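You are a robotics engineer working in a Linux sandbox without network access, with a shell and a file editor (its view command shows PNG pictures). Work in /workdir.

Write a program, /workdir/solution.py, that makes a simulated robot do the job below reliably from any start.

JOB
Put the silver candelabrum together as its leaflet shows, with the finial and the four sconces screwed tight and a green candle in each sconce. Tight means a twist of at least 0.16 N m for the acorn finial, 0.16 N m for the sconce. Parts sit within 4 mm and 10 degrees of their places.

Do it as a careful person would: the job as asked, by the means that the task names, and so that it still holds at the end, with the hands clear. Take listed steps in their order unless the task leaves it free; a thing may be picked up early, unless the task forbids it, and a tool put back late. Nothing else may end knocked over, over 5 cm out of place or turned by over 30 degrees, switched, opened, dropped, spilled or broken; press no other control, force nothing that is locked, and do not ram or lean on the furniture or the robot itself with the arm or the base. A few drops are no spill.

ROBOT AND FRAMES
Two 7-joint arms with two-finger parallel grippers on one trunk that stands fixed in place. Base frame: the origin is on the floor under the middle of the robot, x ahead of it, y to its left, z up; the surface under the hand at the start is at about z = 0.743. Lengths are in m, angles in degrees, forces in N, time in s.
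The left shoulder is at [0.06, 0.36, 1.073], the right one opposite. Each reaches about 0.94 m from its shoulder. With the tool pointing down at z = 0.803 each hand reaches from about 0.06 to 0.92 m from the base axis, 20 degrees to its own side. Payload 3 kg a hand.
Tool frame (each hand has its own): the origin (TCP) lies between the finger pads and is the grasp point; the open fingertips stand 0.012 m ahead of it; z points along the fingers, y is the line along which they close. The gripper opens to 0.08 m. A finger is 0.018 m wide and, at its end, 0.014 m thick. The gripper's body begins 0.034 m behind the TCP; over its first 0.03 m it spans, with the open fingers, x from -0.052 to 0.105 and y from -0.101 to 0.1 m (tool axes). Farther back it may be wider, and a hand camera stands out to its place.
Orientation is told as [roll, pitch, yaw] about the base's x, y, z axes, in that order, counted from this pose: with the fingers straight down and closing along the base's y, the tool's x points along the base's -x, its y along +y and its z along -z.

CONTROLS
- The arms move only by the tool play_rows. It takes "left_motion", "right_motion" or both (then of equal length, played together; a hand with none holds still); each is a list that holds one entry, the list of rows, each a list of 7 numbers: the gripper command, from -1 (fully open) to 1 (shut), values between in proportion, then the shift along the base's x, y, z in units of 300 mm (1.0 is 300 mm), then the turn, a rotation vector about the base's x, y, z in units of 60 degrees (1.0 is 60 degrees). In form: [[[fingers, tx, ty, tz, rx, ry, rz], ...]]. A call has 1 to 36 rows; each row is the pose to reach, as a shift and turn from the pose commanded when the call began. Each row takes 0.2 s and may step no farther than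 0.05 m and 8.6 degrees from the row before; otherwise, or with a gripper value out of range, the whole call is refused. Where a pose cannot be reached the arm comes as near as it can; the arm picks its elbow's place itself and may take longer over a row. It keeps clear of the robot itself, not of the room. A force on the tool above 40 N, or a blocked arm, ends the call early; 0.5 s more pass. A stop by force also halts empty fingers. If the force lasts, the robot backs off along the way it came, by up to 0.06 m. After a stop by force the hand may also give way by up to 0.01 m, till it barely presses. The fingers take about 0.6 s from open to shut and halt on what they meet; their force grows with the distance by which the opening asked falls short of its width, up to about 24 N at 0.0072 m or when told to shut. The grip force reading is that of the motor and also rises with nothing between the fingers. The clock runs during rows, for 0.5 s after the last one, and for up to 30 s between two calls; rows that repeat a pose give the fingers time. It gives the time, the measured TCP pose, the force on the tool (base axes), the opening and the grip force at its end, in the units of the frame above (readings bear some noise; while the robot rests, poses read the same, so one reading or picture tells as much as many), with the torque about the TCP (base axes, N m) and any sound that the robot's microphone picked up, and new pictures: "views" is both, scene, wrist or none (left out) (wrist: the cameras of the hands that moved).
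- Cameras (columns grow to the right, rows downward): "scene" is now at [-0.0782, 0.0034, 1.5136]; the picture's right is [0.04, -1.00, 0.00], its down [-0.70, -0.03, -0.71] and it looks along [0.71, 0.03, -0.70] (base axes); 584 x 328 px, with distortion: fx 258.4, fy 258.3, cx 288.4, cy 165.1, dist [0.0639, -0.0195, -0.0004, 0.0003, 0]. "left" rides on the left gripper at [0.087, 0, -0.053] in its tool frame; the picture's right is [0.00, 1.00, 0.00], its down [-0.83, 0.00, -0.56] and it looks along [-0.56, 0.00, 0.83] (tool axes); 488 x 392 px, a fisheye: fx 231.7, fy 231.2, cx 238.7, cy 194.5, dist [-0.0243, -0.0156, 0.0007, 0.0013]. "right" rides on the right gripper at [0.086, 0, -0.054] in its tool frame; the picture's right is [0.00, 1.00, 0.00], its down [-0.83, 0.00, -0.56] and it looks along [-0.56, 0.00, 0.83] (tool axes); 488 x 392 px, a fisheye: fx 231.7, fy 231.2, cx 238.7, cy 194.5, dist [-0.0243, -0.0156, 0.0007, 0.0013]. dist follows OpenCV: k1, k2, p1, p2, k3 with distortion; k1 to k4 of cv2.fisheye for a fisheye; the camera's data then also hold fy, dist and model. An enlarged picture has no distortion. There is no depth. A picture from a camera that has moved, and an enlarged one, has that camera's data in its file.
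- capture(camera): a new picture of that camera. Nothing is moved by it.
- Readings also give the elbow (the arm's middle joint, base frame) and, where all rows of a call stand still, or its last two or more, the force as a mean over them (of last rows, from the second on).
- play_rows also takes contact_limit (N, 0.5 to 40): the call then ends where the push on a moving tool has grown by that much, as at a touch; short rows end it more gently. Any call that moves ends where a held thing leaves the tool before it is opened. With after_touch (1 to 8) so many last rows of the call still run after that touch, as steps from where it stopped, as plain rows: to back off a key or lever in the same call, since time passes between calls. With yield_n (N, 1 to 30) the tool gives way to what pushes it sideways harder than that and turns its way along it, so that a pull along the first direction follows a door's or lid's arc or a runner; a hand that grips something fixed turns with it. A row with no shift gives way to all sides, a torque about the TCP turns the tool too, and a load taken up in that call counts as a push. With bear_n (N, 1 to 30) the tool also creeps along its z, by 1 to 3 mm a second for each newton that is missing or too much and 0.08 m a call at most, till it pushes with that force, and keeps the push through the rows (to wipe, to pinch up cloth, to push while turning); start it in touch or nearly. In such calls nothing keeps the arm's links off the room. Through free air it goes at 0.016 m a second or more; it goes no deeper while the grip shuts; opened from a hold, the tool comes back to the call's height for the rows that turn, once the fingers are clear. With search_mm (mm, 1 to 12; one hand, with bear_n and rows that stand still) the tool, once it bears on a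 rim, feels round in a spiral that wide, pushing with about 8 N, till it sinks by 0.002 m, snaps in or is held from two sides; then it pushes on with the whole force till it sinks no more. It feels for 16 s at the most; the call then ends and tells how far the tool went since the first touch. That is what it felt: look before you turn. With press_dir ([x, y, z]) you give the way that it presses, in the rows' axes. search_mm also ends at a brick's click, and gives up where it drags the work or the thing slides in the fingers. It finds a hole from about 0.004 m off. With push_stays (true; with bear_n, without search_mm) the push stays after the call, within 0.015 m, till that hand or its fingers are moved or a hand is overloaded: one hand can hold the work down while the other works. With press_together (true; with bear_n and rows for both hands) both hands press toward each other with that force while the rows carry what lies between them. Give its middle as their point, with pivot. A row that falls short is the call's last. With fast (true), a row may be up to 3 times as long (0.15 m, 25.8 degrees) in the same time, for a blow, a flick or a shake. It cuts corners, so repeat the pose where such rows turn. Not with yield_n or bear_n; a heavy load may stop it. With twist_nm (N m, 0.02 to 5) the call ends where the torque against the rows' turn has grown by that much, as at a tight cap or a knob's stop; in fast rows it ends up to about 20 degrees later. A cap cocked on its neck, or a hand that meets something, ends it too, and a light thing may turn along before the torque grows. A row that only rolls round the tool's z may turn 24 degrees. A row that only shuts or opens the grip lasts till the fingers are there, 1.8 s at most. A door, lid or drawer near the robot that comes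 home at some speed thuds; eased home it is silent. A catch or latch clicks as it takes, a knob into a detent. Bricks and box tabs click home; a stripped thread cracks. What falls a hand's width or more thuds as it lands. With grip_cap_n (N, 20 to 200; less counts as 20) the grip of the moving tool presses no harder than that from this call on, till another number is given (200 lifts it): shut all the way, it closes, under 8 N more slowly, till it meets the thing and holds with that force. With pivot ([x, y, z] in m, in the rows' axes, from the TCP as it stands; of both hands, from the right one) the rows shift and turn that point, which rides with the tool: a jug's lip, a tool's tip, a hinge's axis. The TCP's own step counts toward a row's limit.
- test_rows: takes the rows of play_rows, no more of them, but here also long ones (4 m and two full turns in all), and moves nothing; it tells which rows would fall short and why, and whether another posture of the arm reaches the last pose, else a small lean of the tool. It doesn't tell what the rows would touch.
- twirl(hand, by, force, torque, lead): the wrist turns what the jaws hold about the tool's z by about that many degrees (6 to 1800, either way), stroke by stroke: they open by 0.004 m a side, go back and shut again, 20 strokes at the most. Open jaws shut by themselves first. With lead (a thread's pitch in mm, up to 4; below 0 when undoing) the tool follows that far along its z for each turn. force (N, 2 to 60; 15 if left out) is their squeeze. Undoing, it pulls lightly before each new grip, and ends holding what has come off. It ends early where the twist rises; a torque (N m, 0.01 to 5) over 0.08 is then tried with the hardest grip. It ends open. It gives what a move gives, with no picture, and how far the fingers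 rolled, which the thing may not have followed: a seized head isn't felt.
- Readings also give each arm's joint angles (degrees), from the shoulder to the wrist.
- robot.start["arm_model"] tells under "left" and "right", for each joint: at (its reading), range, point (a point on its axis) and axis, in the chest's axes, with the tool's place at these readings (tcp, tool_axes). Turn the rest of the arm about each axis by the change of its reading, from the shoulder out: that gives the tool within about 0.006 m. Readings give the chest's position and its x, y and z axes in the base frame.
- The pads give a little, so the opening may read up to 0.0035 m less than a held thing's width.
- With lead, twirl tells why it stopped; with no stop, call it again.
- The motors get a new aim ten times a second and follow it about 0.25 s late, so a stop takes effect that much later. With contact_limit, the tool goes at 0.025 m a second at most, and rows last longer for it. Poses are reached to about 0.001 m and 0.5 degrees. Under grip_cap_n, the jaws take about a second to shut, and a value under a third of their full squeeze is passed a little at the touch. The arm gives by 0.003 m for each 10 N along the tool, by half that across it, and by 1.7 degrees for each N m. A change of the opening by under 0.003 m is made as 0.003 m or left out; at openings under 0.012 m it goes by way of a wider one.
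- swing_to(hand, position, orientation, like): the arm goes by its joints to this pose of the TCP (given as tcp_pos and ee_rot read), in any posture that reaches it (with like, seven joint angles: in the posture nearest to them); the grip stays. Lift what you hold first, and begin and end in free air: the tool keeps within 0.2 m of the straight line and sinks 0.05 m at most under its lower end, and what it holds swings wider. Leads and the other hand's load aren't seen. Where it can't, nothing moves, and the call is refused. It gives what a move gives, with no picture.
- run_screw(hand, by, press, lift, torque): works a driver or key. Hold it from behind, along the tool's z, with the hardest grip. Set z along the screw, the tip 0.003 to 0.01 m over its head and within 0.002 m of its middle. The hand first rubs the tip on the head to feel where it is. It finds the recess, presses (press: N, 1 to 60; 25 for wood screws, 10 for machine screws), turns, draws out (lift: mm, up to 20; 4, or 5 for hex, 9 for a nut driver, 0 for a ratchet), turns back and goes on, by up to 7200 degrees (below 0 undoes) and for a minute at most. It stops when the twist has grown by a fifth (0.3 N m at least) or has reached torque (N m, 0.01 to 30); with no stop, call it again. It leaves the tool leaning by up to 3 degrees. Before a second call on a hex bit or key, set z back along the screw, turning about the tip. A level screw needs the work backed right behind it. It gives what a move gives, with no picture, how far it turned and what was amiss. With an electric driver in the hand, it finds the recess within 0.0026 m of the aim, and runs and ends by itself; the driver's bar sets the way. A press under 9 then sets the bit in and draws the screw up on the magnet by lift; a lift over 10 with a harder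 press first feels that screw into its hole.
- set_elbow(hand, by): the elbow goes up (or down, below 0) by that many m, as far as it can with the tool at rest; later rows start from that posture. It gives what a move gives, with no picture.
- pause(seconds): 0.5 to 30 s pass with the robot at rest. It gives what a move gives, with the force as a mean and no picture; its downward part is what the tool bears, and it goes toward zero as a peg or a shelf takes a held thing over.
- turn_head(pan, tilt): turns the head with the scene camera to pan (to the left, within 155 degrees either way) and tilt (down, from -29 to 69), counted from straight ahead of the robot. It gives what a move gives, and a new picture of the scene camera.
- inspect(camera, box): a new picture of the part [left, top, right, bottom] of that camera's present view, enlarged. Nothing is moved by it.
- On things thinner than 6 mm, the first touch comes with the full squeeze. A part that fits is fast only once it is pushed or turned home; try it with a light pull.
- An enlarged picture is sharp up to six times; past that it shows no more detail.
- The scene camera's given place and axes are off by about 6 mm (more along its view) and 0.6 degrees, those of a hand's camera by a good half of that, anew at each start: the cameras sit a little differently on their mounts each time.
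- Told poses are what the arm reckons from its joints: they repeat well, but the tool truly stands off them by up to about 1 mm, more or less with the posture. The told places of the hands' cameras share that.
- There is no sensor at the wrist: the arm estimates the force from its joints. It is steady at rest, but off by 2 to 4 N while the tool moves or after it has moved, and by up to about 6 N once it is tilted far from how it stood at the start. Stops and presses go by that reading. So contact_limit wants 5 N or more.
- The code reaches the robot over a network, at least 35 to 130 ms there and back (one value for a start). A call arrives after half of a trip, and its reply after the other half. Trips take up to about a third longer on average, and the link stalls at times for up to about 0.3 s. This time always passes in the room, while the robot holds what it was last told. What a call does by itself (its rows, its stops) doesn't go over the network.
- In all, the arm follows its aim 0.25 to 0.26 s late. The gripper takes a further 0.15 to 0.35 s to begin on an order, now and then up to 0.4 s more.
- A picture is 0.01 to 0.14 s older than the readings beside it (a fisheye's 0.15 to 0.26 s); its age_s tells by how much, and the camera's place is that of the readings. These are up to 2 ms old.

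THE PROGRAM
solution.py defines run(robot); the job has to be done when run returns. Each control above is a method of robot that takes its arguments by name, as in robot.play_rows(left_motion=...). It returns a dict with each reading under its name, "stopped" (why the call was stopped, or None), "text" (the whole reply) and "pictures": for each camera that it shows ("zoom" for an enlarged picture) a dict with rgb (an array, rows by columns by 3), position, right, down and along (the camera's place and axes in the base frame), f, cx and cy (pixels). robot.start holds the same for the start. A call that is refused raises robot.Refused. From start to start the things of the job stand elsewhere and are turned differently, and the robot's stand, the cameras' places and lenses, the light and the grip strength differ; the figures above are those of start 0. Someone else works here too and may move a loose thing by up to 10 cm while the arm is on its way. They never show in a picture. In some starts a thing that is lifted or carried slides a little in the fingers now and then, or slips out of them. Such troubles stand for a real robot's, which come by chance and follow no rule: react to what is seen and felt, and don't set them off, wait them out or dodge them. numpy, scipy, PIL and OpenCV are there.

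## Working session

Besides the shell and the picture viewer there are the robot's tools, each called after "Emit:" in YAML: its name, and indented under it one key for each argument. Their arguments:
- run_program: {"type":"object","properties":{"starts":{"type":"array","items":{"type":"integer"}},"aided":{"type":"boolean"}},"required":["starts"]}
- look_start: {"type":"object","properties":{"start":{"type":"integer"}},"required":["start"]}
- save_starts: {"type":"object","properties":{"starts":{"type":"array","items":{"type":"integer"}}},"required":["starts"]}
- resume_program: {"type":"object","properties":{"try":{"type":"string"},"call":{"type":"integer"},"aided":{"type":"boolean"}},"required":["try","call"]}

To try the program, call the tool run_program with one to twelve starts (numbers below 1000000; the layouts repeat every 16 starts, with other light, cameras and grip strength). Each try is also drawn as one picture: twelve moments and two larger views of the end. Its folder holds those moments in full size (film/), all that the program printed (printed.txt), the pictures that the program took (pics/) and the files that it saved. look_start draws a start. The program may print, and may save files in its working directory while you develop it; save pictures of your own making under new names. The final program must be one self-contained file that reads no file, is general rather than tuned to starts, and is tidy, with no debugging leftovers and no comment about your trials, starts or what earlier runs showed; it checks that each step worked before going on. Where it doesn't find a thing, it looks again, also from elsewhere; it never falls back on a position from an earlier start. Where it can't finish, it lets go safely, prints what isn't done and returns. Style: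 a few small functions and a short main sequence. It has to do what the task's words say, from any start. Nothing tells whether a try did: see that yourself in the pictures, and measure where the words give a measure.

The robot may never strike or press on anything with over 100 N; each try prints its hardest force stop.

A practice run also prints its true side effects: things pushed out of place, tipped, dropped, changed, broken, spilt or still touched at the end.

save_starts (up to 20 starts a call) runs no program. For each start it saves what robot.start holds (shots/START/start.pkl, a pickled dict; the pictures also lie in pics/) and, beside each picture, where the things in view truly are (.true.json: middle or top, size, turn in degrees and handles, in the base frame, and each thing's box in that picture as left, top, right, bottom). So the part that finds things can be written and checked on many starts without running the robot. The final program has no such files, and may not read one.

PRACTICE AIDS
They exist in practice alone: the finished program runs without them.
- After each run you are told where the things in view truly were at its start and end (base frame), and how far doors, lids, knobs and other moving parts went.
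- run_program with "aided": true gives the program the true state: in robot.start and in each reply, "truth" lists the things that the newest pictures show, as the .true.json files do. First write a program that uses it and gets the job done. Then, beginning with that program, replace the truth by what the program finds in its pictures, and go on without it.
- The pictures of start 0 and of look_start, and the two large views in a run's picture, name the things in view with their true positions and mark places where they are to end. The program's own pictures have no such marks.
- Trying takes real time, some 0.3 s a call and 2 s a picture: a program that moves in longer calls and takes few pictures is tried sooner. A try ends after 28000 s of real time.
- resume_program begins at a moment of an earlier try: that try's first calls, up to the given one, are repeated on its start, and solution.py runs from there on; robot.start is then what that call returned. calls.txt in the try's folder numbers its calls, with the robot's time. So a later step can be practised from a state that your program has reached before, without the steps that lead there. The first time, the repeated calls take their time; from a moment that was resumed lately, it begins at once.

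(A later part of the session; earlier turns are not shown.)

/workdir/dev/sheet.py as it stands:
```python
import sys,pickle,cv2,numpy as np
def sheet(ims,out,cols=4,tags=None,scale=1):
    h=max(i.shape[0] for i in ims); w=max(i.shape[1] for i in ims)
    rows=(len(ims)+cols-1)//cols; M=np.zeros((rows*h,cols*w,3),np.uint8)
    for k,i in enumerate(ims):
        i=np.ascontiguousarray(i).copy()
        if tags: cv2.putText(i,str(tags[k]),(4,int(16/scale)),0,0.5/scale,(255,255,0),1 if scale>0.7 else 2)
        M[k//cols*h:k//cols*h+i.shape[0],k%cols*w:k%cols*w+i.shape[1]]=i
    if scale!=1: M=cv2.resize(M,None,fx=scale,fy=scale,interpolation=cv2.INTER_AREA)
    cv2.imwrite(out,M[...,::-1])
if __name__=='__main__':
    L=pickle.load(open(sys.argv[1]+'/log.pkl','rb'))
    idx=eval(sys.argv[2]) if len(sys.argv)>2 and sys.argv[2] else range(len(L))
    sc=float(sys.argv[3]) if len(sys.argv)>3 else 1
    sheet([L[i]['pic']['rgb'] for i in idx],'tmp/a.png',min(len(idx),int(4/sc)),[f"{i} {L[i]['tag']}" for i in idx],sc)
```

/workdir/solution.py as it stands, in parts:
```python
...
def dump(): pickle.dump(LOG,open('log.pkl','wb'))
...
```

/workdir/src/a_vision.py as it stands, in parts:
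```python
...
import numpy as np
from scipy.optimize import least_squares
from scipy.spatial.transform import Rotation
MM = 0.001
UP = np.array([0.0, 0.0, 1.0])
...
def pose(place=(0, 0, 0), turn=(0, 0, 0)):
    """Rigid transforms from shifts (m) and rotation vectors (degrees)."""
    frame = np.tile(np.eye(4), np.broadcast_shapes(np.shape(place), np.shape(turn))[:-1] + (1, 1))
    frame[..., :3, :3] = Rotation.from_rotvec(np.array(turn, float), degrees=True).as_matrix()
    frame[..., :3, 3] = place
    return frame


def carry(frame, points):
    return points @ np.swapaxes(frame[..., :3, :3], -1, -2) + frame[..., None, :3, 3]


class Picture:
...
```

View /workdir/tmp/lay.png

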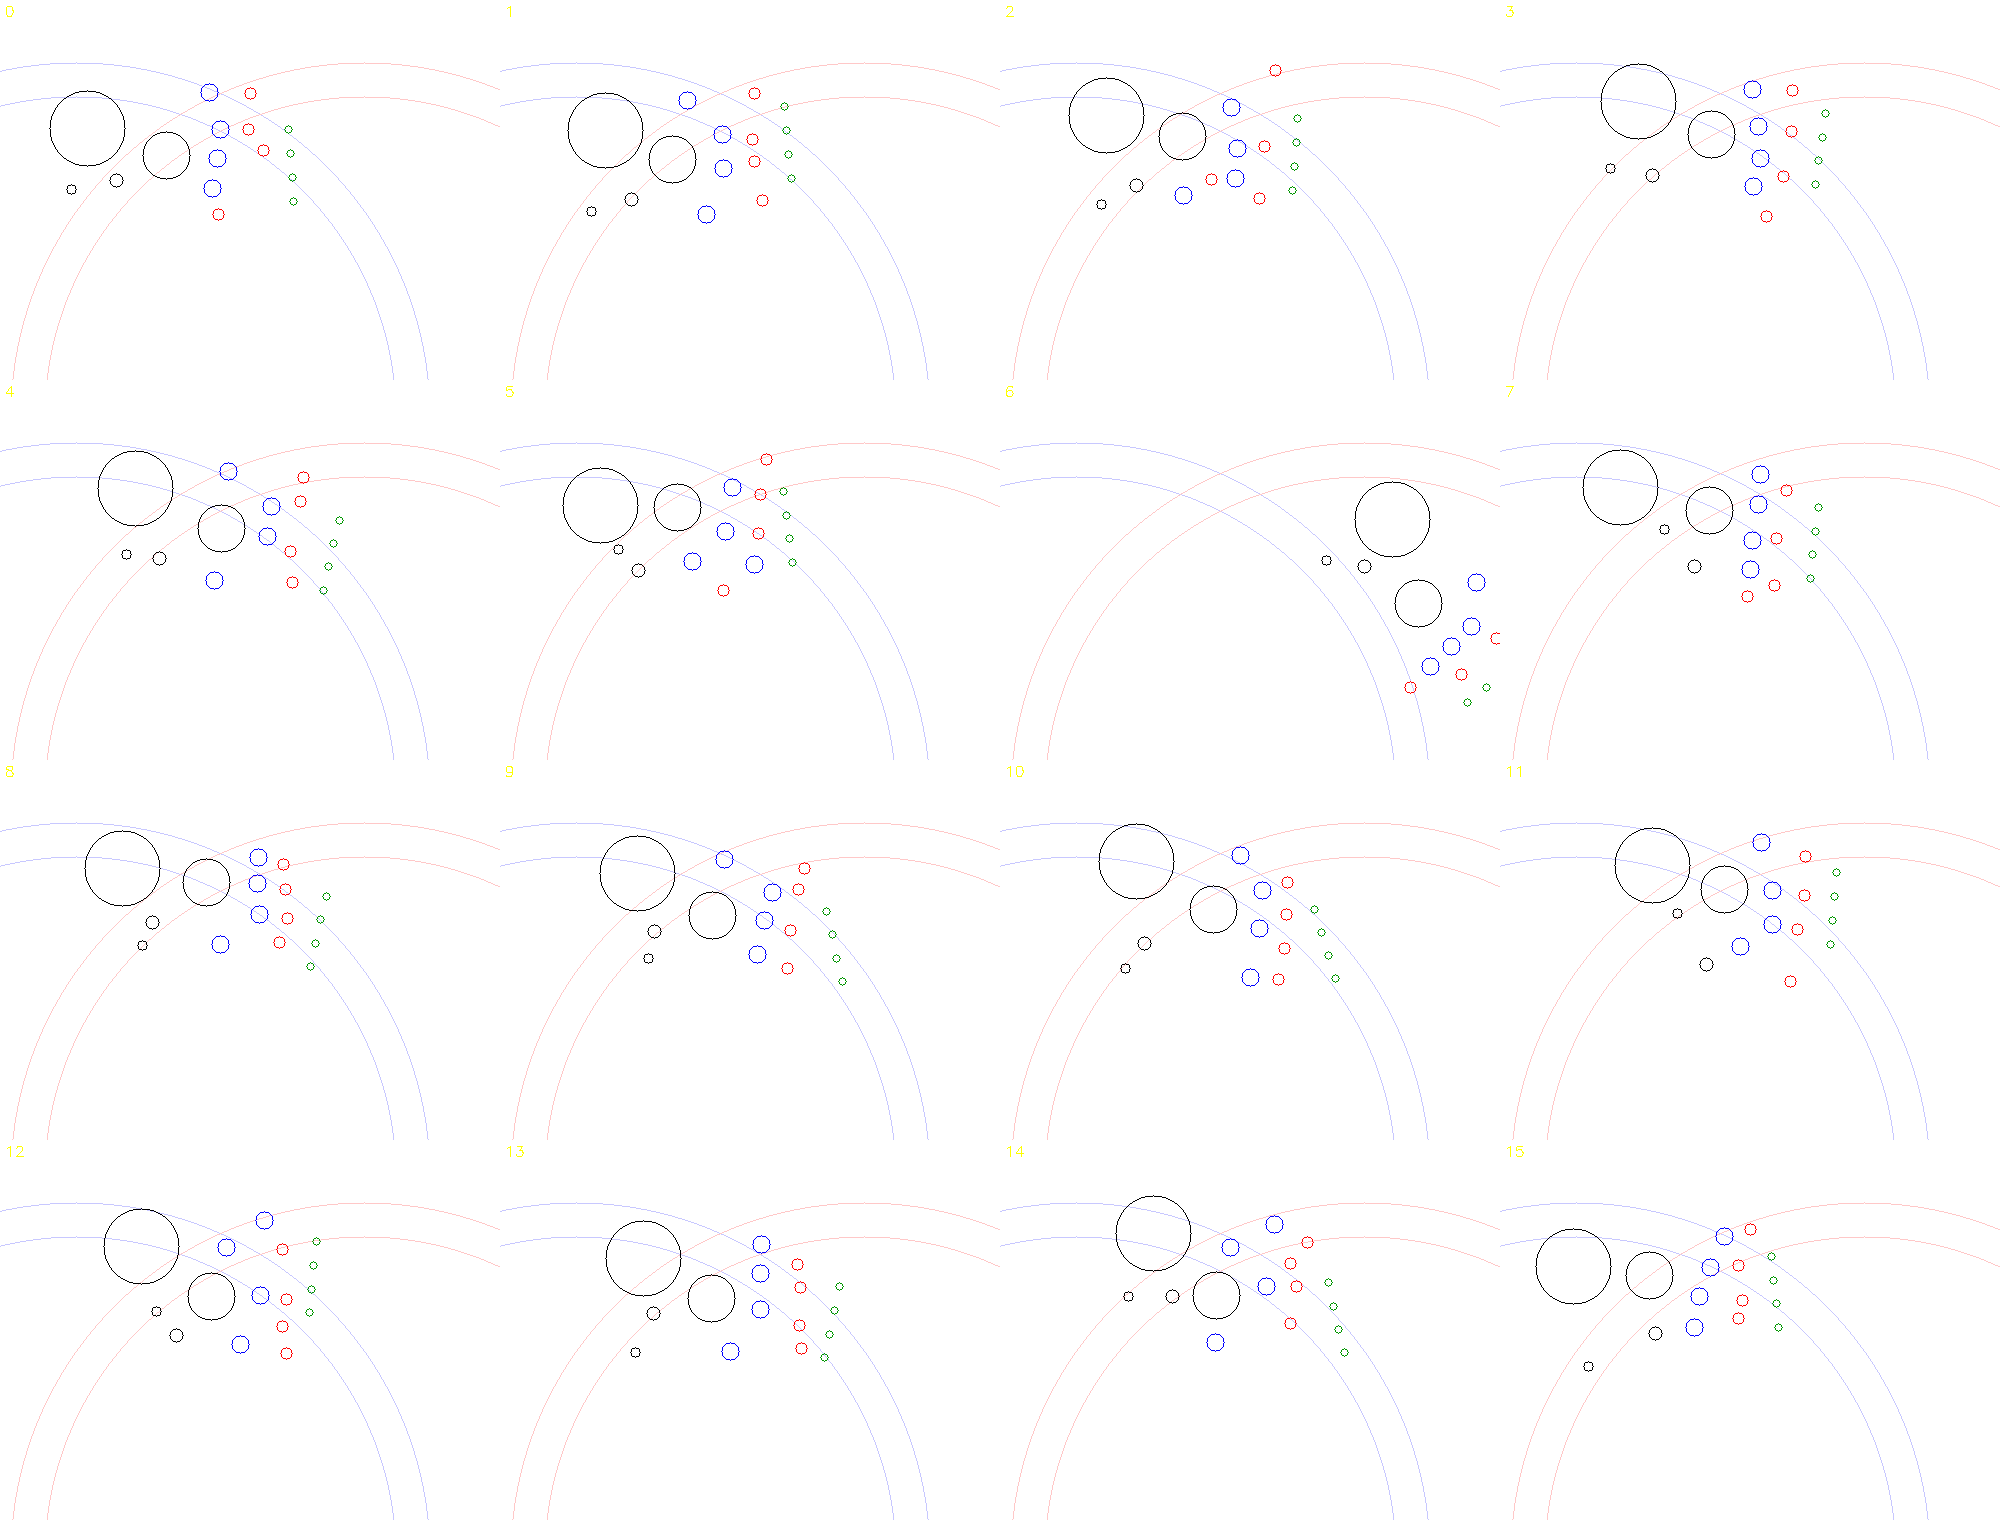

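View /workdir/tmp/b.png

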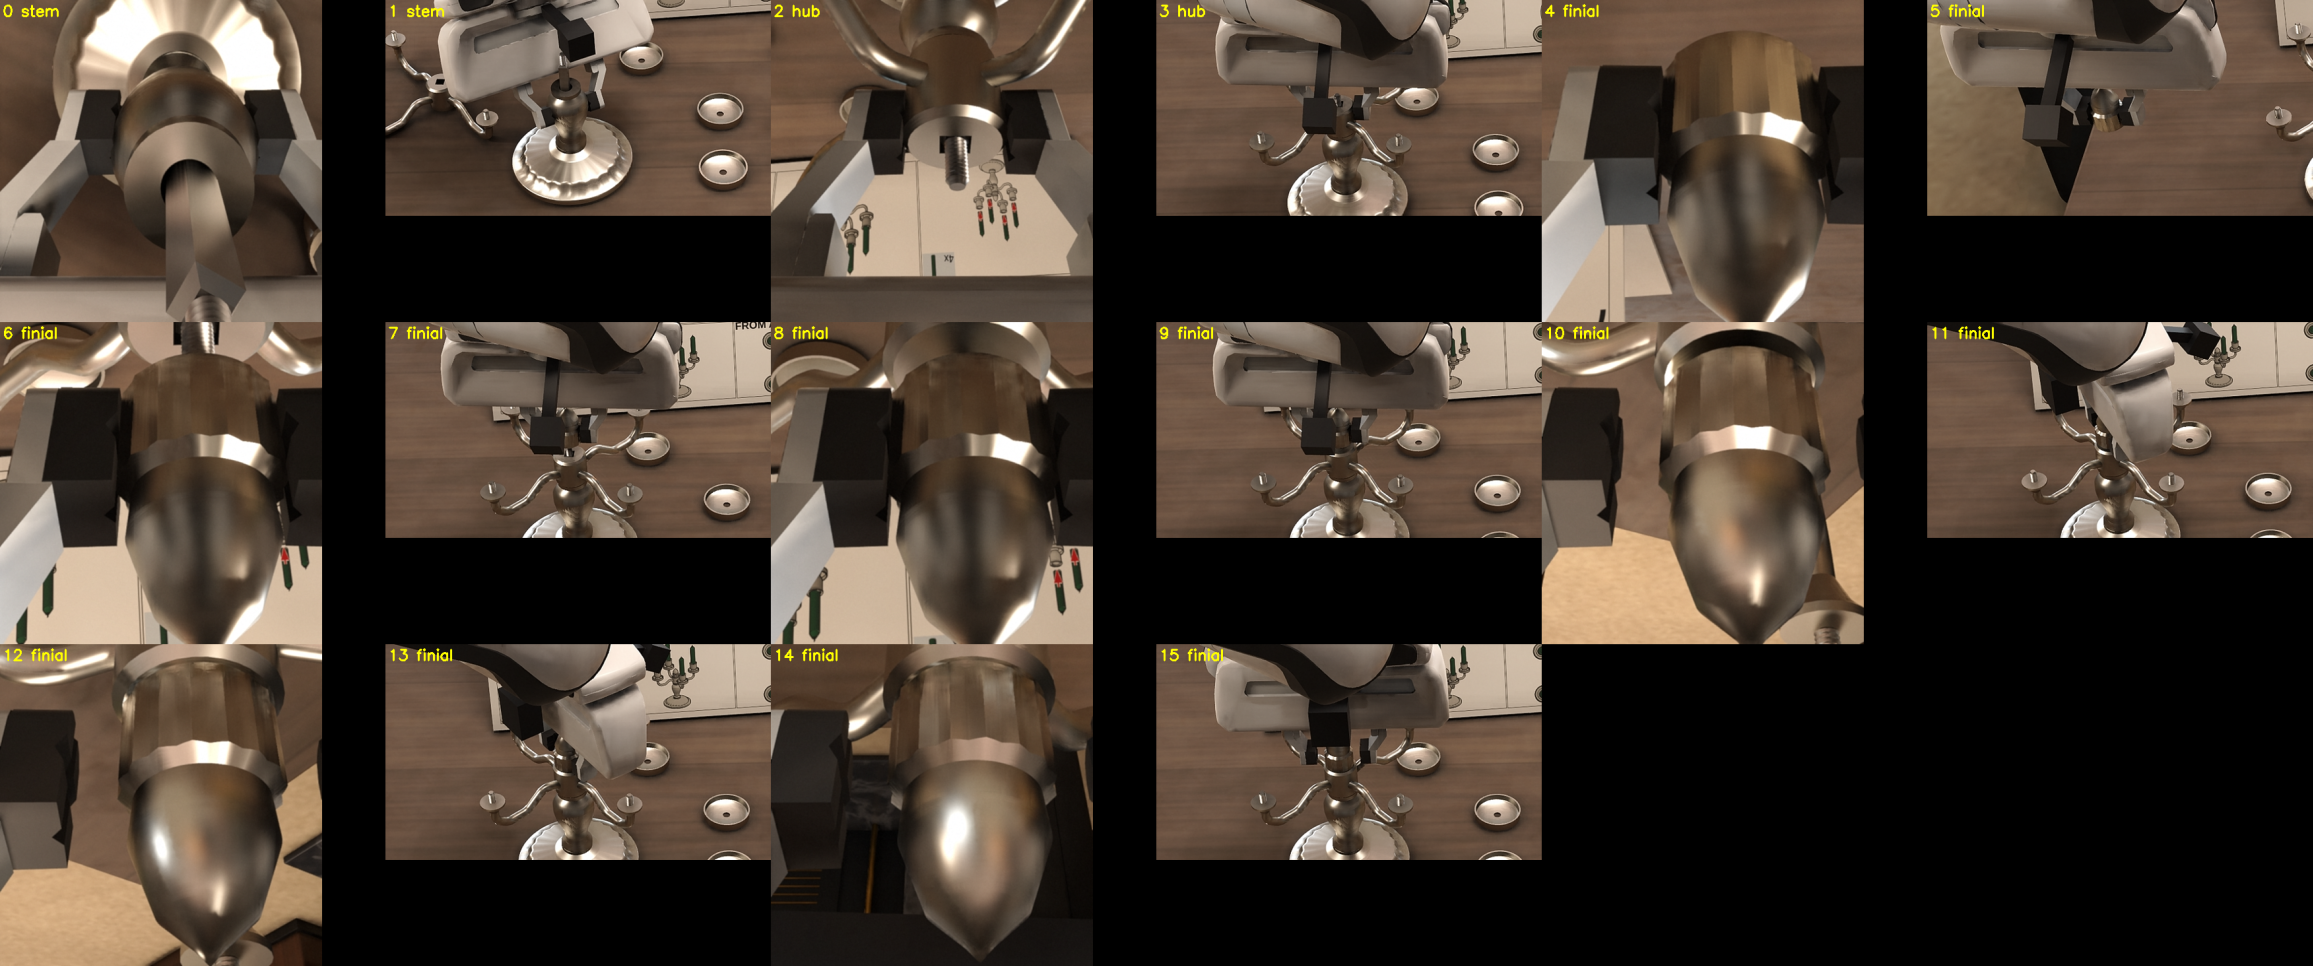

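View /workdir/tmp/a.png

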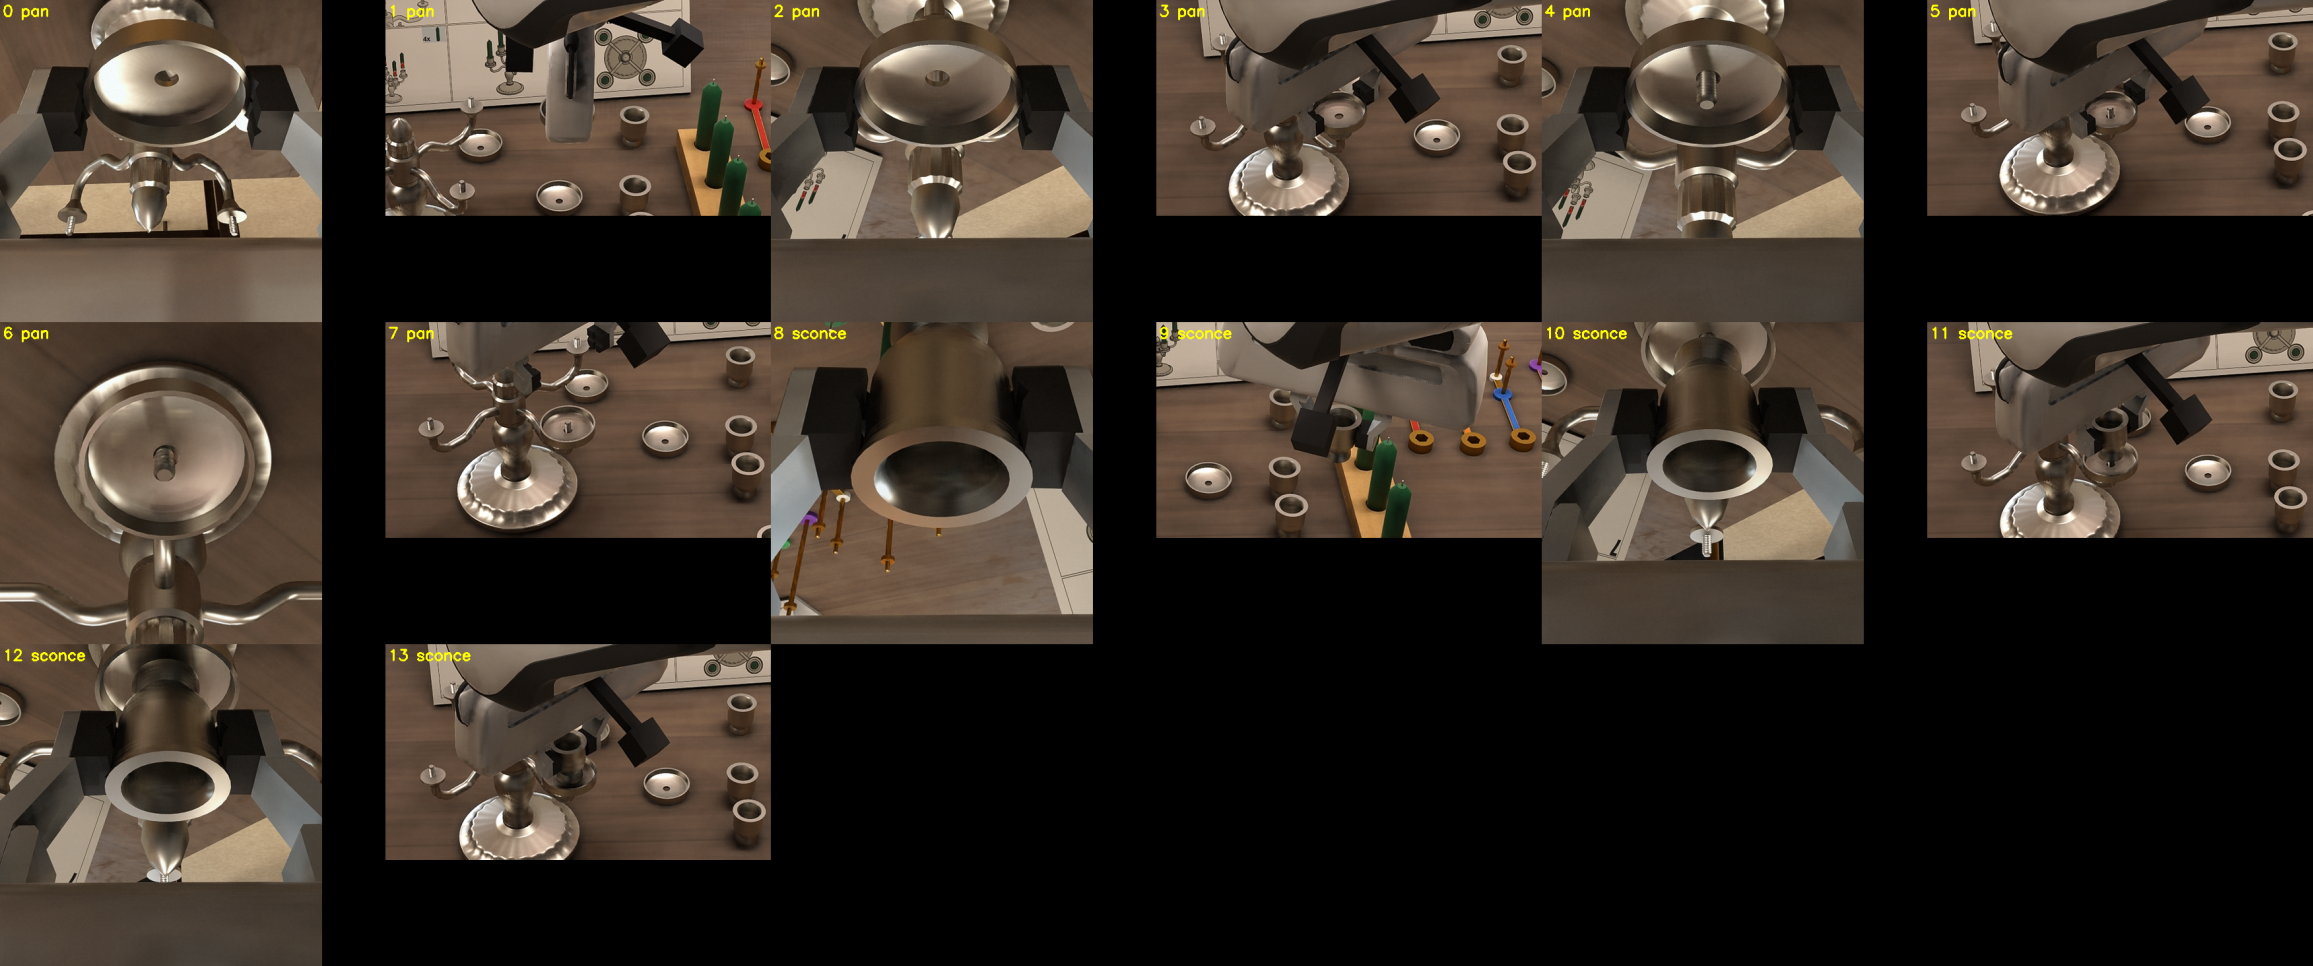

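```bash
cd /workdir && python3 - <<'E'
import pickle,numpy as np
for s in range(16):
    r=pickle.load(open(f'shots/{s}/start.pkl','rb'))
    print(s,r['chest position'],r['head pan, tilt'],r['left_tcp_pos'],r['left_ee_rot'],r['right_tcp_pos'],r['right_ee_rot'])
print(r.keys()); p=r['pictures']['left']; print({k:v for k,v in p.items() if k!='rgb'}); print(r['arm_model']['right'])
L=pickle.load(open('runs/004_start1/log.pkl','rb')); print({k:v for k,v in L[0]['pic'].items() if k!='rgb'})
E
```

```text
0 [0.0001, -0.0001, 1.073] [2.3, 44.5] [0.4646, 0.2226, 1.0933] [-0.1, -0.1, 0.1] [0.5627, -0.2648, 1.0407] [0.0, 0.0, 0.0]
1 [-0.0, 0.0001, 1.0731] [2.6, 44.0] [0.6387, 0.2629, 0.9922] [0.0, 0.0, -0.1] [0.5011, -0.2107, 1.0184] [0.0, 0.1, 0.0]
2 [-0.0001, -0.0001, 1.073] [1.2, 43.4] [0.5001, 0.1371, 1.0123] [0.0, 0.0, 0.0] [0.5833, -0.3297, 1.0166] [0.0, 0.0, 0.1]
3 [0.0001, 0.0001, 1.073] [-5.0, 43.9] [0.617, 0.1387, 1.0726] [-0.1, 0.0, -0.1] [0.5862, -0.3448, 1.0171] [0.0, 0.0, 0.0]
4 [0.0001, -0.0, 1.073] [-3.2, 43.9] [0.6691, 0.1158, 0.9904] [-0.1, 0.1, 0.1] [0.4658, -0.2804, 1.0235] [-0.1, 0.1, 0.0]
5 [0.0, -0.0, 1.073] [5.1, 43.9] [0.545, 0.1966, 1.066] [0.0, 0.0, 0.0] [0.4524, -0.2621, 1.0178] [-0.1, 0.1, 0.1]
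6 [-0.0, 0.0, 1.0732] [-39.6, 45.2] [0.4807, -0.0647, 1.0096] [0.0, 0.0, 0.0] [0.3486, -0.4971, 1.0798] [0.0, 0.0, 0.0]
7 [-0.0, 0.0001, 1.073] [-2.2, 44.4] [0.5837, 0.1167, 1.0604] [0.0, 0.0, 0.0] [0.5442, -0.317, 1.0804] [0.0, 0.1, -0.1]
8 [-0.0001, 0.0002, 1.073] [-3.2, 43.7] [0.6697, 0.1668, 1.024] [0.0, 0.0, -0.1] [0.5575, -0.3417, 1.0253] [0.0, 0.0, -0.2]
9 [0.0001, -0.0, 1.0729] [2.9, 46.7] [0.6086, 0.2138, 1.0699] [0.0, 0.0, 0.0] [0.467, -0.2267, 1.0446] [0.0, 0.0, 0.0]
10 [-0.0002, 0.0, 1.0731] [6.1, 34.1] [0.6085, 0.1276, 1.0407] [-0.1, 0.0, 0.2] [0.4438, -0.3117, 1.0381] [-0.1, 0.0, 0.1]
11 [0.0, -0.0001, 1.0731] [-7.2, 44.1] [0.5893, 0.1381, 1.07] [0.0, 0.0, -0.1] [0.5986, -0.3471, 1.0499] [0.0, 0.0, 0.0]
12 [-0.0, -0.0, 1.073] [1.4, 43.3] [0.5953, 0.1466, 1.0432] [0.0, 0.0, 0.0] [0.5478, -0.2975, 1.0076] [0.0, -0.1, 0.1]
13 [0.0001, 0.0002, 1.0729] [-2.8, 44.3] [0.6411, 0.1187, 0.9795] [0.0, -0.1, 0.0] [0.5215, -0.382, 1.0725] [0.0, 0.0, 0.0]
14 [0.0001, 0.0001, 1.0731] [-0.9, 43.5] [0.6362, 0.1634, 1.0838] [0.0, 0.0, 0.0] [0.524, -0.349, 1.0939] [0.0, 0.0, 0.0]
15 [-0.0001, -0.0, 1.073] [11.6, 45.5] [0.6108, 0.2539, 1.0536] [0.1, 0.0, -0.1] [0.5426, -0.2527, 1.048] [0.0, 0.0, 0.0]
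dict_keys(['stopped', 'text', 'time_s', 'left_tcp_pos', 'left_ee_rot', 'left_ft_force', 'left_moment', 'left_grip_width', 'left_grip_force', 'left_joint angles', 'left_elbow', 'right_tcp_pos', 'right_ee_rot', 'right_ft_force', 'right_moment', 'right_grip_width', 'right_grip_force', 'right_joint angles', 'right_elbow', 'chest position', 'chest axes', 'head pan, tilt', 'pictures', 'arm_model'])
{'position': array([0.5245, 0.2557, 1.1075]), 'right': array([9.0e-04, 1.0e+00, 2.2e-03]), 'down': array([ 0.8262, -0.002 ,  0.5633]), 'along': array([ 0.5633,  0.0013, -0.8262]), 'f': 231.7, 'cx': 238.7, 'cy': 194.5, 'fy': 231.2, 'dist': array([-0.0243, -0.0156,  0.0007,  0.0013]), 'model': 'fisheye', 'age_s': 0.217}
{'at': [6.86, -7.6, 5.55, 130.92, 0.88, 56.62, 11.88], 'range': [[-164.0, 164.0], [-99.0, 99.0], [-164.0, 164.0], [6.0, 174.0], [-164.0, 164.0], [-33.0, 179.0], [-209.0, 119.0]], 'point': [[0.06, -0.36, 0.0], [0.06, -0.36, 0.0], [0.0185, -0.365, 0.3132], [0.0984, -0.3474, 0.3241], [0.4564, -0.2708, 0.1819], [0.4564, -0.2708, 0.1819], [0.5426, -0.2527, 0.0749]], 'axis': [[0.0, 0.0, 1.0], [-0.1194, 0.9928, 0.0], [-0.1313, -0.0158, 0.9912], [-0.214, 0.9768, -0.0128], [0.8174, 0.1719, -0.5498], [-0.2058, 0.9786, 0.0], [0.0005, 0.0001, -1.0]], 'slides': [False, False, False, False, False, False, False], 'tcp': [0.5426, -0.2527, -0.0251], 'tool_axes': [[-1.0, 0.0001, -0.0005], [0.0001, 1.0, 0.0001], [0.0005, 0.0001, -1.0]]}
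{'position': array([0.5733, 0.1196, 0.972 ]), 'right': array([ 0.0019,  1.    , -0.0011]), 'down': array([ 0.8271, -0.0009,  0.5621]), 'along': array([ 0.5621, -0.002 , -0.8271]), 'f': 1360.1, 'cx': 250.7, 'cy': 282.7, 'age_s': 0.172}
```

```bash
cd /workdir && cat > src/b_hand.py <<'E'


# ---------------------------------------------------------------- the hands

DOWN = np.diag([-1.0, 1, -1, 1])


def tool_pose(place, yaw, tilt=0):
    """Fingers down, turned by yaw; tilt leans the hand so that its camera rises."""
    return pose(place, np.multiply.outer(yaw, UP)) @ pose(turn=np.multiply.outer(tilt, [0, 1, 0])) @ DOWN


def yaw_of(frame):
    return np.degrees(np.arctan2(-frame[..., 0, 1], frame[..., 1, 1]))


def bearing(way):
    return np.degrees(np.arctan2(way[..., 1], way[..., 0]))


def wrap(angle, period=360):
    return (angle + period / 2) % period - period / 2


def turn_of(frame):
    return Rotation.from_matrix(frame[..., :3, :3]).as_rotvec(degrees=True)


class Hand:
    def __init__(self, robot, side):
        self.robot, self.side = robot, side
        self.sign = 1 if side == 'left' else -1
        self.shoulder = np.add(robot.start['chest position'], [0.06, 0.36 * self.sign, 0])
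        self.lens = self.read(robot.capture(camera=side))['pictures'][side]
        self.mount = inv(self.tool) @ Picture(self.lens).told
        self.fix = np.eye(4)
        self.opening = 80

    def read(self, reply):
        self.tcp = np.array(reply[self.side + '_tcp_pos'])
        turn = Rotation.from_euler('xyz', reply[self.side + '_ee_rot'], degrees=True)
        self.tool = pose(self.tcp, turn.as_rotvec(degrees=True)) @ DOWN
        self.width = reply[self.side + '_grip_width'] / MM
        return reply

    def roll(self, tools):
        """How far the last joint is from the middle of its range."""
        return wrap(yaw_of(tools) - bearing(tools[..., :3, 3] - self.shoulder) + 45 * self.sign)

    def path(self, target, step):
        """Poses from here to the target, turning the way round that the wrist allows."""
        ends = np.array([self.tool, target])
        yaws = self.roll(ends) + bearing(ends[:, :3, 3] - self.shoulder) - 45 * self.sign
        leans = turn_of(pose(turn=-np.outer(yaws, UP)) @ ends @ DOWN)
        ends = np.column_stack([ends[:, :3, 3], yaws, leans])
        change = ends[1] - ends[0]
        count = int(max(norm(change[:3]) / (step * MM), norm(change[3:]) / 8)) + 1
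        way = np.linspace(*ends, count + 1)[1:]
        return pose(way[:, :3], np.outer(way[:, 3], UP)) @ pose(turn=way[:, 4:]) @ DOWN

    def rows(self, tools):
        shifts, turns = (tools[:, :3, 3] - self.tcp) / 0.3, turn_of(tools @ inv(self.tool)) / 60
        rows = [[1 - self.opening / 40, *shift, *turn] for shift, turn in zip(shifts.tolist(), turns.tolist())]
        return {self.side + '_motion': [rows]}

    def move(self, target, step=40, **options):
        """Goes in a straight line, by steps of so many mm; False if something stops the hand."""
        for _ in range(4):
            way = self.path(target, step)
            rows = self.rows(np.array([*way, target, target][:36]))
            stopped = self.read(self.robot.play_rows(**rows, **options))['stopped']
            if stopped or len(way) <= 34:
                break
        return not stopped

    def fingers(self, opening):
        self.opening = float(opening)
        self.read(self.robot.play_rows(**self.rows(self.tool[None])))

    def look(self, point, radius):
        """An enlarged picture of what lies within so many mm of a point."""
        seen = carry(inv(self.tool @ self.mount @ self.fix), point[None])[0]
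        angle = np.arctan2(norm(seen[:2]), seen[2])
        angle *= np.polyval([*self.lens['dist'][::-1], 1], angle ** 2)
        middle = [self.lens['cx'], self.lens['cy']] + self.lens['f'] * angle * seen[:2] / norm(seen[:2])
        half = np.clip(self.lens['f'] * np.arctan2(radius * MM, norm(seen)), 36, 150)
        middle = np.clip(middle, half, np.array(self.lens['rgb'].shape[1::-1]) - half)
        reply = self.robot.inspect(camera=self.side, box=np.r_[middle - half, middle + half].tolist())
        return Picture(reply['pictures']['zoom'], self.fix)
E
sed -i 's/^from scipy.optimize/from numpy.linalg import inv, norm\nfrom scipy.optimize/' src/a_vision.py
cat > dev/hooks0.py <<'E'

import pickle, time
LOG=[]; TAG=['']
class Spy:
    def __init__(s,robot): s.r=robot; s.start=robot.start; s.Refused=robot.Refused
    def __getattr__(s,name):
        f=getattr(s.r,name)
        def call(**k):
            r=f(**k)
            if name=='inspect': LOG.append(dict(tag=TAG[0],pic=r['pictures']['zoom'],truth=r.get('truth'),side=k['camera']))
            if r.get('stopped'): print('STOP',name,r['stopped'])
            return r
        return call
E
cat > dev/e6.py <<'E'
def run(robot):
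  robot=Spy(robot)
  try:
    L,R=Hand(robot,'left'),Hand(robot,'right')
    pan=robot.start['head pan, tilt'][0]
    L.move(tool_pose([.40,.45,1.08],0)); print(L.tcp)
    F=pose(turn=pan*UP)
    for k,(x,y,yaw) in enumerate([(.74,-.5,-10),(.74,-.22,0),(.74,0.02,10),(.72,.27,25)]):
        c=carry(F,np.array([[x,y,.74]]))[0]
        T=tool_pose(c+[0,0,.36],yaw+pan)@pose([.13,0,0])
        R.move(T); print(R.tcp,T[:3,3])
        TAG[0]=f'wide{k}'; R.look(c,290)
    T=[t for t in robot.capture(camera='scene')['truth']]
    pans=[np.array(t['centre']) for t in T if t['name']=='drip pan']
    p=min(pans,key=lambda p:abs(norm((p-R.shoulder)[:2])-.55)); b=bearing(p-R.shoulder)
    for yaw,h,back in[(-80,.22,-.03),(-80,.13,.03),(10,.13,-.03),(100,.22,.03),(100,.13,-.06),(185,.13,0.02)]:
        T=tool_pose(p+[0,0,h],b+yaw)@pose([back,0,0]); R.move(T); print(R.tcp,T[:3,3]); TAG[0]='cal'; R.look(p,42)
    cs=[np.array(t['centre']) for t in T if t['name']=='green candle']
    p=min(cs,key=lambda p:abs(norm((p-R.shoulder)[:2])-.65)); b=bearing(p-R.shoulder)
    for yaw in(90,0):
        T=tool_pose(p+[0,0,.1],b+yaw); R.move(T); TAG[0]='candle'; R.look(p+[0,0,.035],40)
    p=[np.array(t['centre']) for t in T0(robot) if t['name']=='acorn finial'][0]
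    A=L if p[1]>0 else R
    if A is L: R.move(tool_pose([.45,-.4,1.05],0))
    else: R.move(pose([0,0,.1])@R.tool)
    b=bearing(p-A.shoulder)
    for yaw,h,back in[(0,.17,0),(0,.08,0),(0,.08,-.07)]:
        T=tool_pose(p+[0,0,h],b+yaw)@pose([back,0,0]); 
        if back==0 or p[0]<.62: A.move(T); TAG[0]='finial'; A.look(p,35)
  finally: pickle.dump(LOG,open('log.pkl','wb'))
def T0(robot): return robot.start['truth']+[t for l in LOG for t in l['truth']]
E
cat src/a_vision.py src/b_hand.py dev/hooks0.py dev/e6.py > solution.py; python3 -c "import solution"
```

```text
(no output)
```

Emit:
run_program:
  starts: [0,6,15]
  aided: true

```text
start 0: the program crashed; ended at 0 s after 1 calls; force stops 0; side effects: none; picture: runs/010_start0/film.png
truly, at the start (base frame, m): candelabrum foot middle [0.712, 0.133, 0.813], turned -82.0 degrees; baluster stem middle [0.649, 0.259, 0.778], turned -79.0 degrees; four-armed branch middle [0.778, 0.331, 0.765], turned -103.0 degrees; drip pan middle [0.63, 0.018, 0.748], turned -75.0 degrees; green candle middle [0.597, -0.184, 0.798], turned -86.0 degrees; drip pan middle [0.705, 0.007, 0.748], turned -101.0 degrees; green candle middle [0.657, -0.18, 0.798], turned -86.0 degrees; drip pan middle [0.776, 0.0, 0.748], turned -82.0 degrees; green candle middle [0.717, -0.176, 0.798], turned -86.0 degrees; drip pan middle [0.868, 0.027, 0.748], turned -94.0 degrees; green candle middle [0.777, -0.172, 0.798], turned -86.0 degrees; acorn finial middle [0.627, 0.372, 0.762], turned -104.0 degrees; sconce middle [0.565, 0.003, 0.762], turned -106.0 degrees; sconce middle [0.725, -0.109, 0.762], turned -74.0 degrees; sconce middle [0.776, -0.072, 0.762], turned -53.0 degrees; sconce middle [0.866, -0.075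, 0.762], turned -72.0 degrees
truly, at the end (base frame, m): candelabrum foot middle [0.712, 0.133, 0.813], turned -82.0 degrees; baluster stem middle [0.649, 0.259, 0.778], turned -79.0 degrees; four-armed branch middle [0.778, 0.331, 0.765], turned -103.0 degrees; drip pan middle [0.63, 0.018, 0.748], turned -75.0 degrees; green candle middle [0.597, -0.184, 0.798], turned -86.0 degrees; drip pan middle [0.705, 0.007, 0.748], turned -101.0 degrees; green candle middle [0.657, -0.18, 0.798], turned -86.0 degrees; drip pan middle [0.776, 0.0, 0.748], turned -82.0 degrees; green candle middle [0.717, -0.176, 0.798], turned -86.0 degrees; drip pan middle [0.868, 0.027, 0.748], turned -94.0 degrees; green candle middle [0.777, -0.172, 0.798], turned -86.0 degrees; acorn finial middle [0.627, 0.372, 0.762], turned -104.0 degrees; sconce middle [0.565, 0.003, 0.762], turned -106.0 degrees; sconce middle [0.725, -0.109, 0.762], turned -74.0 degrees; sconce middle [0.776, -0.072, 0.762], turned -53.0 degrees; sconce middle [0.866, -0.075, 0.762], turned -72.0 degrees
Traceback (most recent call last):
  File "solution.py", line 218, in run
    L,R=Hand(robot,'left'),Hand(robot,'right')
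        ~~~~^^^^^^^^^^^^^^
  File "solution.py", line 146, in __init__
    self.lens = self.read(robot.capture(camera=side))['pictures'][side]
                ~~~~~~~~~^^^^^^^^^^^^^^^^^^^^^^^^^^^^
  File "solution.py", line 152, in read
    self.tcp = np.array(reply[self.side + '_tcp_pos'])
                        ~~~~~^^^^^^^^^^^^^^^^^^^^^^^^
KeyError: 'left_tcp_pos'

start 6: the program crashed; ended at 0 s after 1 calls; force stops 0; side effects: none; picture: runs/010_start6/film.png
truly, at the start (base frame, m): candelabrum foot middle [0.541, -0.497, 0.801], turned -123.0 degrees; baluster stem middle [0.633, -0.36, 0.765], turned -143.0 degrees; four-armed branch middle [0.751, -0.432, 0.752], turned -125.0 degrees; drip pan middle [0.385, -0.525, 0.735], turned -111.0 degrees; green candle middle [0.295, -0.618, 0.785], turned -141.0 degrees; drip pan middle [0.434, -0.578, 0.735], turned -137.0 degrees; green candle middle [0.332, -0.665, 0.785], turned -141.0 degrees; drip pan middle [0.485, -0.628, 0.735], turned -129.0 degrees; green candle middle [0.37, -0.712, 0.785], turned -141.0 degrees; drip pan middle [0.594, -0.64, 0.735], turned -122.0 degrees; green candle middle [0.407, -0.758, 0.785], turned -141.0 degrees; acorn finial middle [0.65, -0.265, 0.749], turned -129.0 degrees; sconce middle [0.331, -0.475, 0.749], turned -120.0 degrees; sconce middle [0.365, -0.603, 0.749], turned -130.0 degrees; sconce middle [0.454, -0.69, 0.749], turned -140.0 degrees; sconce middle [0.515, -0.787, 0.749], turned -127.0 degrees
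truly, at the end (base frame, m): candelabrum foot middle [0.541, -0.497, 0.801], turned -123.0 degrees; baluster stem middle [0.633, -0.36, 0.765], turned -143.0 degrees; four-armed branch middle [0.751, -0.432, 0.752], turned -125.0 degrees; drip pan middle [0.385, -0.525, 0.735], turned -111.0 degrees; green candle middle [0.295, -0.618, 0.785], turned -141.0 degrees; drip pan middle [0.434, -0.578, 0.735], turned -137.0 degrees; green candle middle [0.332, -0.665, 0.785], turned -141.0 degrees; drip pan middle [0.485, -0.628, 0.735], turned -129.0 degrees; green candle middle [0.37, -0.712, 0.785], turned -141.0 degrees; drip pan middle [0.594, -0.64, 0.735], turned -122.0 degrees; green candle middle [0.407, -0.758, 0.785], turned -141.0 degrees; acorn finial middle [0.65, -0.265, 0.749], turned -129.0 degrees; sconce middle [0.331, -0.475, 0.749], turned -120.0 degrees; sconce middle [0.365, -0.603, 0.749], turned -130.0 degrees; sconce middle [0.454, -0.69, 0.749], turned -140.0 degrees; sconce middle [0.515, -0.787, 0.749], turned -127.0 degrees
Traceback (most recent call last):
  File "solution.py", line 218, in run
    L,R=Hand(robot,'left'),Hand(robot,'right')
        ~~~~^^^^^^^^^^^^^^
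  File "solution.py", line 146, in __init__
    self.lens = self.read(robot.capture(camera=side))['pictures'][side]
                ~~~~~~~~~^^^^^^^^^^^^^^^^^^^^^^^^^^^^
  File "solution.py", line 152, in read
    self.tcp = np.array(reply[self.side + '_tcp_pos'])
                        ~~~~~^^^^^^^^^^^^^^^^^^^^^^^^
KeyError: 'left_tcp_pos'

start 15: the program crashed; ended at 0 s after 1 calls; force stops 0; side effects: none; picture: runs/010_start15/film.png
truly, at the start (base frame, m): candelabrum foot middle [0.761, 0.177, 0.808], turned -102.0 degrees; baluster stem middle [0.616, 0.161, 0.772], turned -63.0 degrees; four-armed branch middle [0.783, 0.367, 0.76], turned -66.0 degrees; drip pan middle [0.632, 0.065, 0.742], turned -67.0 degrees; green candle middle [0.631, -0.145, 0.792], turned -85.0 degrees; drip pan middle [0.71, 0.051, 0.742], turned -87.0 degrees; green candle middle [0.691, -0.14, 0.792], turned -85.0 degrees; drip pan middle [0.781, 0.023, 0.742], turned -90.0 degrees; green candle middle [0.75, -0.134, 0.792], turned -85.0 degrees; drip pan middle [0.858, -0.012, 0.742], turned -89.0 degrees; green candle middle [0.81, -0.129, 0.792], turned -85.0 degrees; acorn finial middle [0.534, 0.329, 0.756], turned -79.0 degrees; sconce middle [0.653, -0.047, 0.756], turned -75.0 degrees; sconce middle [0.7, -0.057, 0.756], turned -83.0 degrees; sconce middle [0.786, -0.046, 0.756], turned -105.0 degrees; sconce middle [0.876, -0.077, 0.756], turned -59.0 degrees
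truly, at the end (base frame, m): candelabrum foot middle [0.761, 0.177, 0.808], turned -102.0 degrees; baluster stem middle [0.616, 0.161, 0.772], turned -63.0 degrees; four-armed branch middle [0.783, 0.367, 0.76], turned -66.0 degrees; drip pan middle [0.632, 0.065, 0.742], turned -67.0 degrees; green candle middle [0.631, -0.145, 0.792], turned -85.0 degrees; drip pan middle [0.71, 0.051, 0.742], turned -87.0 degrees; green candle middle [0.691, -0.14, 0.792], turned -85.0 degrees; drip pan middle [0.781, 0.023, 0.742], turned -90.0 degrees; green candle middle [0.75, -0.134, 0.792], turned -85.0 degrees; drip pan middle [0.858, -0.012, 0.742], turned -89.0 degrees; green candle middle [0.81, -0.129, 0.792], turned -85.0 degrees; acorn finial middle [0.534, 0.329, 0.756], turned -79.0 degrees; sconce middle [0.653, -0.047, 0.756], turned -75.0 degrees; sconce middle [0.7, -0.057, 0.756], turned -83.0 degrees; sconce middle [0.786, -0.046, 0.756], turned -105.0 degrees; sconce middle [0.876, -0.077, 0.756], turned -59.0 degrees
Traceback (most recent call last):
  File "solution.py", line 218, in run
    L,R=Hand(robot,'left'),Hand(robot,'right')
        ~~~~^^^^^^^^^^^^^^
  File "solution.py", line 146, in __init__
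    self.lens = self.read(robot.capture(camera=side))['pictures'][side]
                ~~~~~~~~~^^^^^^^^^^^^^^^^^^^^^^^^^^^^
  File "solution.py", line 152, in read
    self.tcp = np.array(reply[self.side + '_tcp_pos'])
                        ~~~~~^^^^^^^^^^^^^^^^^^^^^^^^
KeyError: 'left_tcp_pos'
```

```bash
cd /workdir && sed -i "s/self.read(robot.capture(camera=side))/self.read(robot.start)/" src/b_hand.py && cat src/a_vision.py src/b_hand.py dev/hooks0.py dev/e6.py > solution.py
```

```text
(no output)
```

Emit:
run_program:
  starts: [0]
  aided: true

```text
start 0: the program crashed; ended at 28 s after 22 calls; force stops 0; side effects: none; picture: runs/011_start0/film.png
truly, at the start (base frame, m): candelabrum foot middle [0.712, 0.133, 0.813], turned -82.0 degrees; baluster stem middle [0.649, 0.259, 0.778], turned -79.0 degrees; four-armed branch middle [0.778, 0.331, 0.765], turned -103.0 degrees; drip pan middle [0.63, 0.018, 0.748], turned -75.0 degrees; green candle middle [0.597, -0.184, 0.798], turned -86.0 degrees; drip pan middle [0.705, 0.007, 0.748], turned -101.0 degrees; green candle middle [0.657, -0.18, 0.798], turned -86.0 degrees; drip pan middle [0.776, 0.0, 0.748], turned -82.0 degrees; green candle middle [0.717, -0.176, 0.798], turned -86.0 degrees; drip pan middle [0.868, 0.027, 0.748], turned -94.0 degrees; green candle middle [0.777, -0.172, 0.798], turned -86.0 degrees; acorn finial middle [0.627, 0.372, 0.762], turned -104.0 degrees; sconce middle [0.565, 0.003, 0.762], turned -106.0 degrees; sconce middle [0.725, -0.109, 0.762], turned -74.0 degrees; sconce middle [0.776, -0.072, 0.762], turned -53.0 degrees; sconce middle [0.866, -0.075, 0.762], turned -72.0 degrees
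truly, at the end (base frame, m): candelabrum foot middle [0.712, 0.133, 0.813], turned -82.0 degrees; baluster stem middle [0.649, 0.259, 0.778], turned -79.0 degrees; four-armed branch middle [0.778, 0.331, 0.765], turned -103.0 degrees; drip pan middle [0.63, 0.018, 0.748], turned -75.0 degrees; green candle middle [0.597, -0.184, 0.798], turned -86.0 degrees; drip pan middle [0.705, 0.007, 0.748], turned -101.0 degrees; green candle middle [0.657, -0.18, 0.798], turned -86.0 degrees; drip pan middle [0.776, 0.0, 0.748], turned -82.0 degrees; green candle middle [0.717, -0.176, 0.798], turned -86.0 degrees; drip pan middle [0.868, 0.027, 0.748], turned -94.0 degrees; green candle middle [0.777, -0.172, 0.798], turned -86.0 degrees; acorn finial middle [0.627, 0.372, 0.762], turned -104.0 degrees; sconce middle [0.565, 0.003, 0.762], turned -106.0 degrees; sconce middle [0.725, -0.109, 0.762], turned -74.0 degrees; sconce middle [0.776, -0.072, 0.762], turned -53.0 degrees; sconce middle [0.866, -0.075, 0.762], turned -72.0 degrees
[0.3996 0.4502 1.0798]
[ 0.6309 -0.4525  1.0996] [ 0.63064193 -0.45248147  1.1       ]
[ 0.6182 -0.195   1.1004] [ 0.61833758 -0.19534237  1.1       ]
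[0.6114 0.0225 1.0999] [0.61158529 0.02198746 1.1       ]
[0.5955 0.19   1.0994] [0.59306414 0.23905294 1.1       ]
[ 0.6513 -0.0038  0.968 ] [ 0.65067428 -0.00373877  0.968     ]
[0.6094 0.0394 0.8783] [0.60932572 0.03973877 0.878     ]
[0.6515 0.0391 0.8777] [0.65173877 0.03867428 0.878     ]
[ 0.6507 -0.0045  0.968 ] [ 0.65067428 -0.00373877  0.968     ]
[0.5882 0.0619 0.8778] [0.58865145 0.06147755 0.878     ]
[0.6463 0.0308 0.878 ] [0.64563862 0.0304673  0.878     ]
Traceback (most recent call last):
  File "solution.py", line 232, in run
    cs=[np.array(t['centre']) for t in T if t['name']=='green candle']
                                            ~^^^^^^^^
IndexError: only integers, slices (`:`), ellipsis (`...`), numpy.newaxis (`None`) and integer or boolean arrays are valid indices
```

```bash
cd /workdir && python3 dev/sheet.py runs/011_start0 "" 1; python3 - <<'E'
import pickle
for l in pickle.load(open('runs/011_start0/log.pkl','rb')): print(l['tag'],l['pic']['rgb'].shape,l['pic']['f'],l['pic']['cx'],l['pic']['cy'])
E
sed -i "s/T=\[t for t in robot.capture/TT=[t for t in robot.capture/; s/for t in T if/for t in TT if/; s/(.72,.27,25)/(.70,.2,25)/" dev/e6.py;  cat src/a_vision.py src/b_hand.py dev/hooks0.py dev/e6.py > solution.py
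```

```text
wide0 (488, 488, 3) 307.5 242.6 306.9
wide1 (488, 488, 3) 307.5 246.1 308.6
wide2 (488, 488, 3) 306.9 242.5 308.9
wide3 (488, 488, 3) 313.5 176.5 291.7
cal (488, 488, 3) 1278.3 243.1 795.9
cal (488, 488, 3) 1256.9 243.4 284.9
cal (488, 488, 3) 988.5 248.8 570.0
cal (488, 488, 3) 1473.9 240.8 541.7
cal (488, 488, 3) 825.0 244.8 677.4
cal (488, 488, 3) 1216.3 242.0 333.4
```

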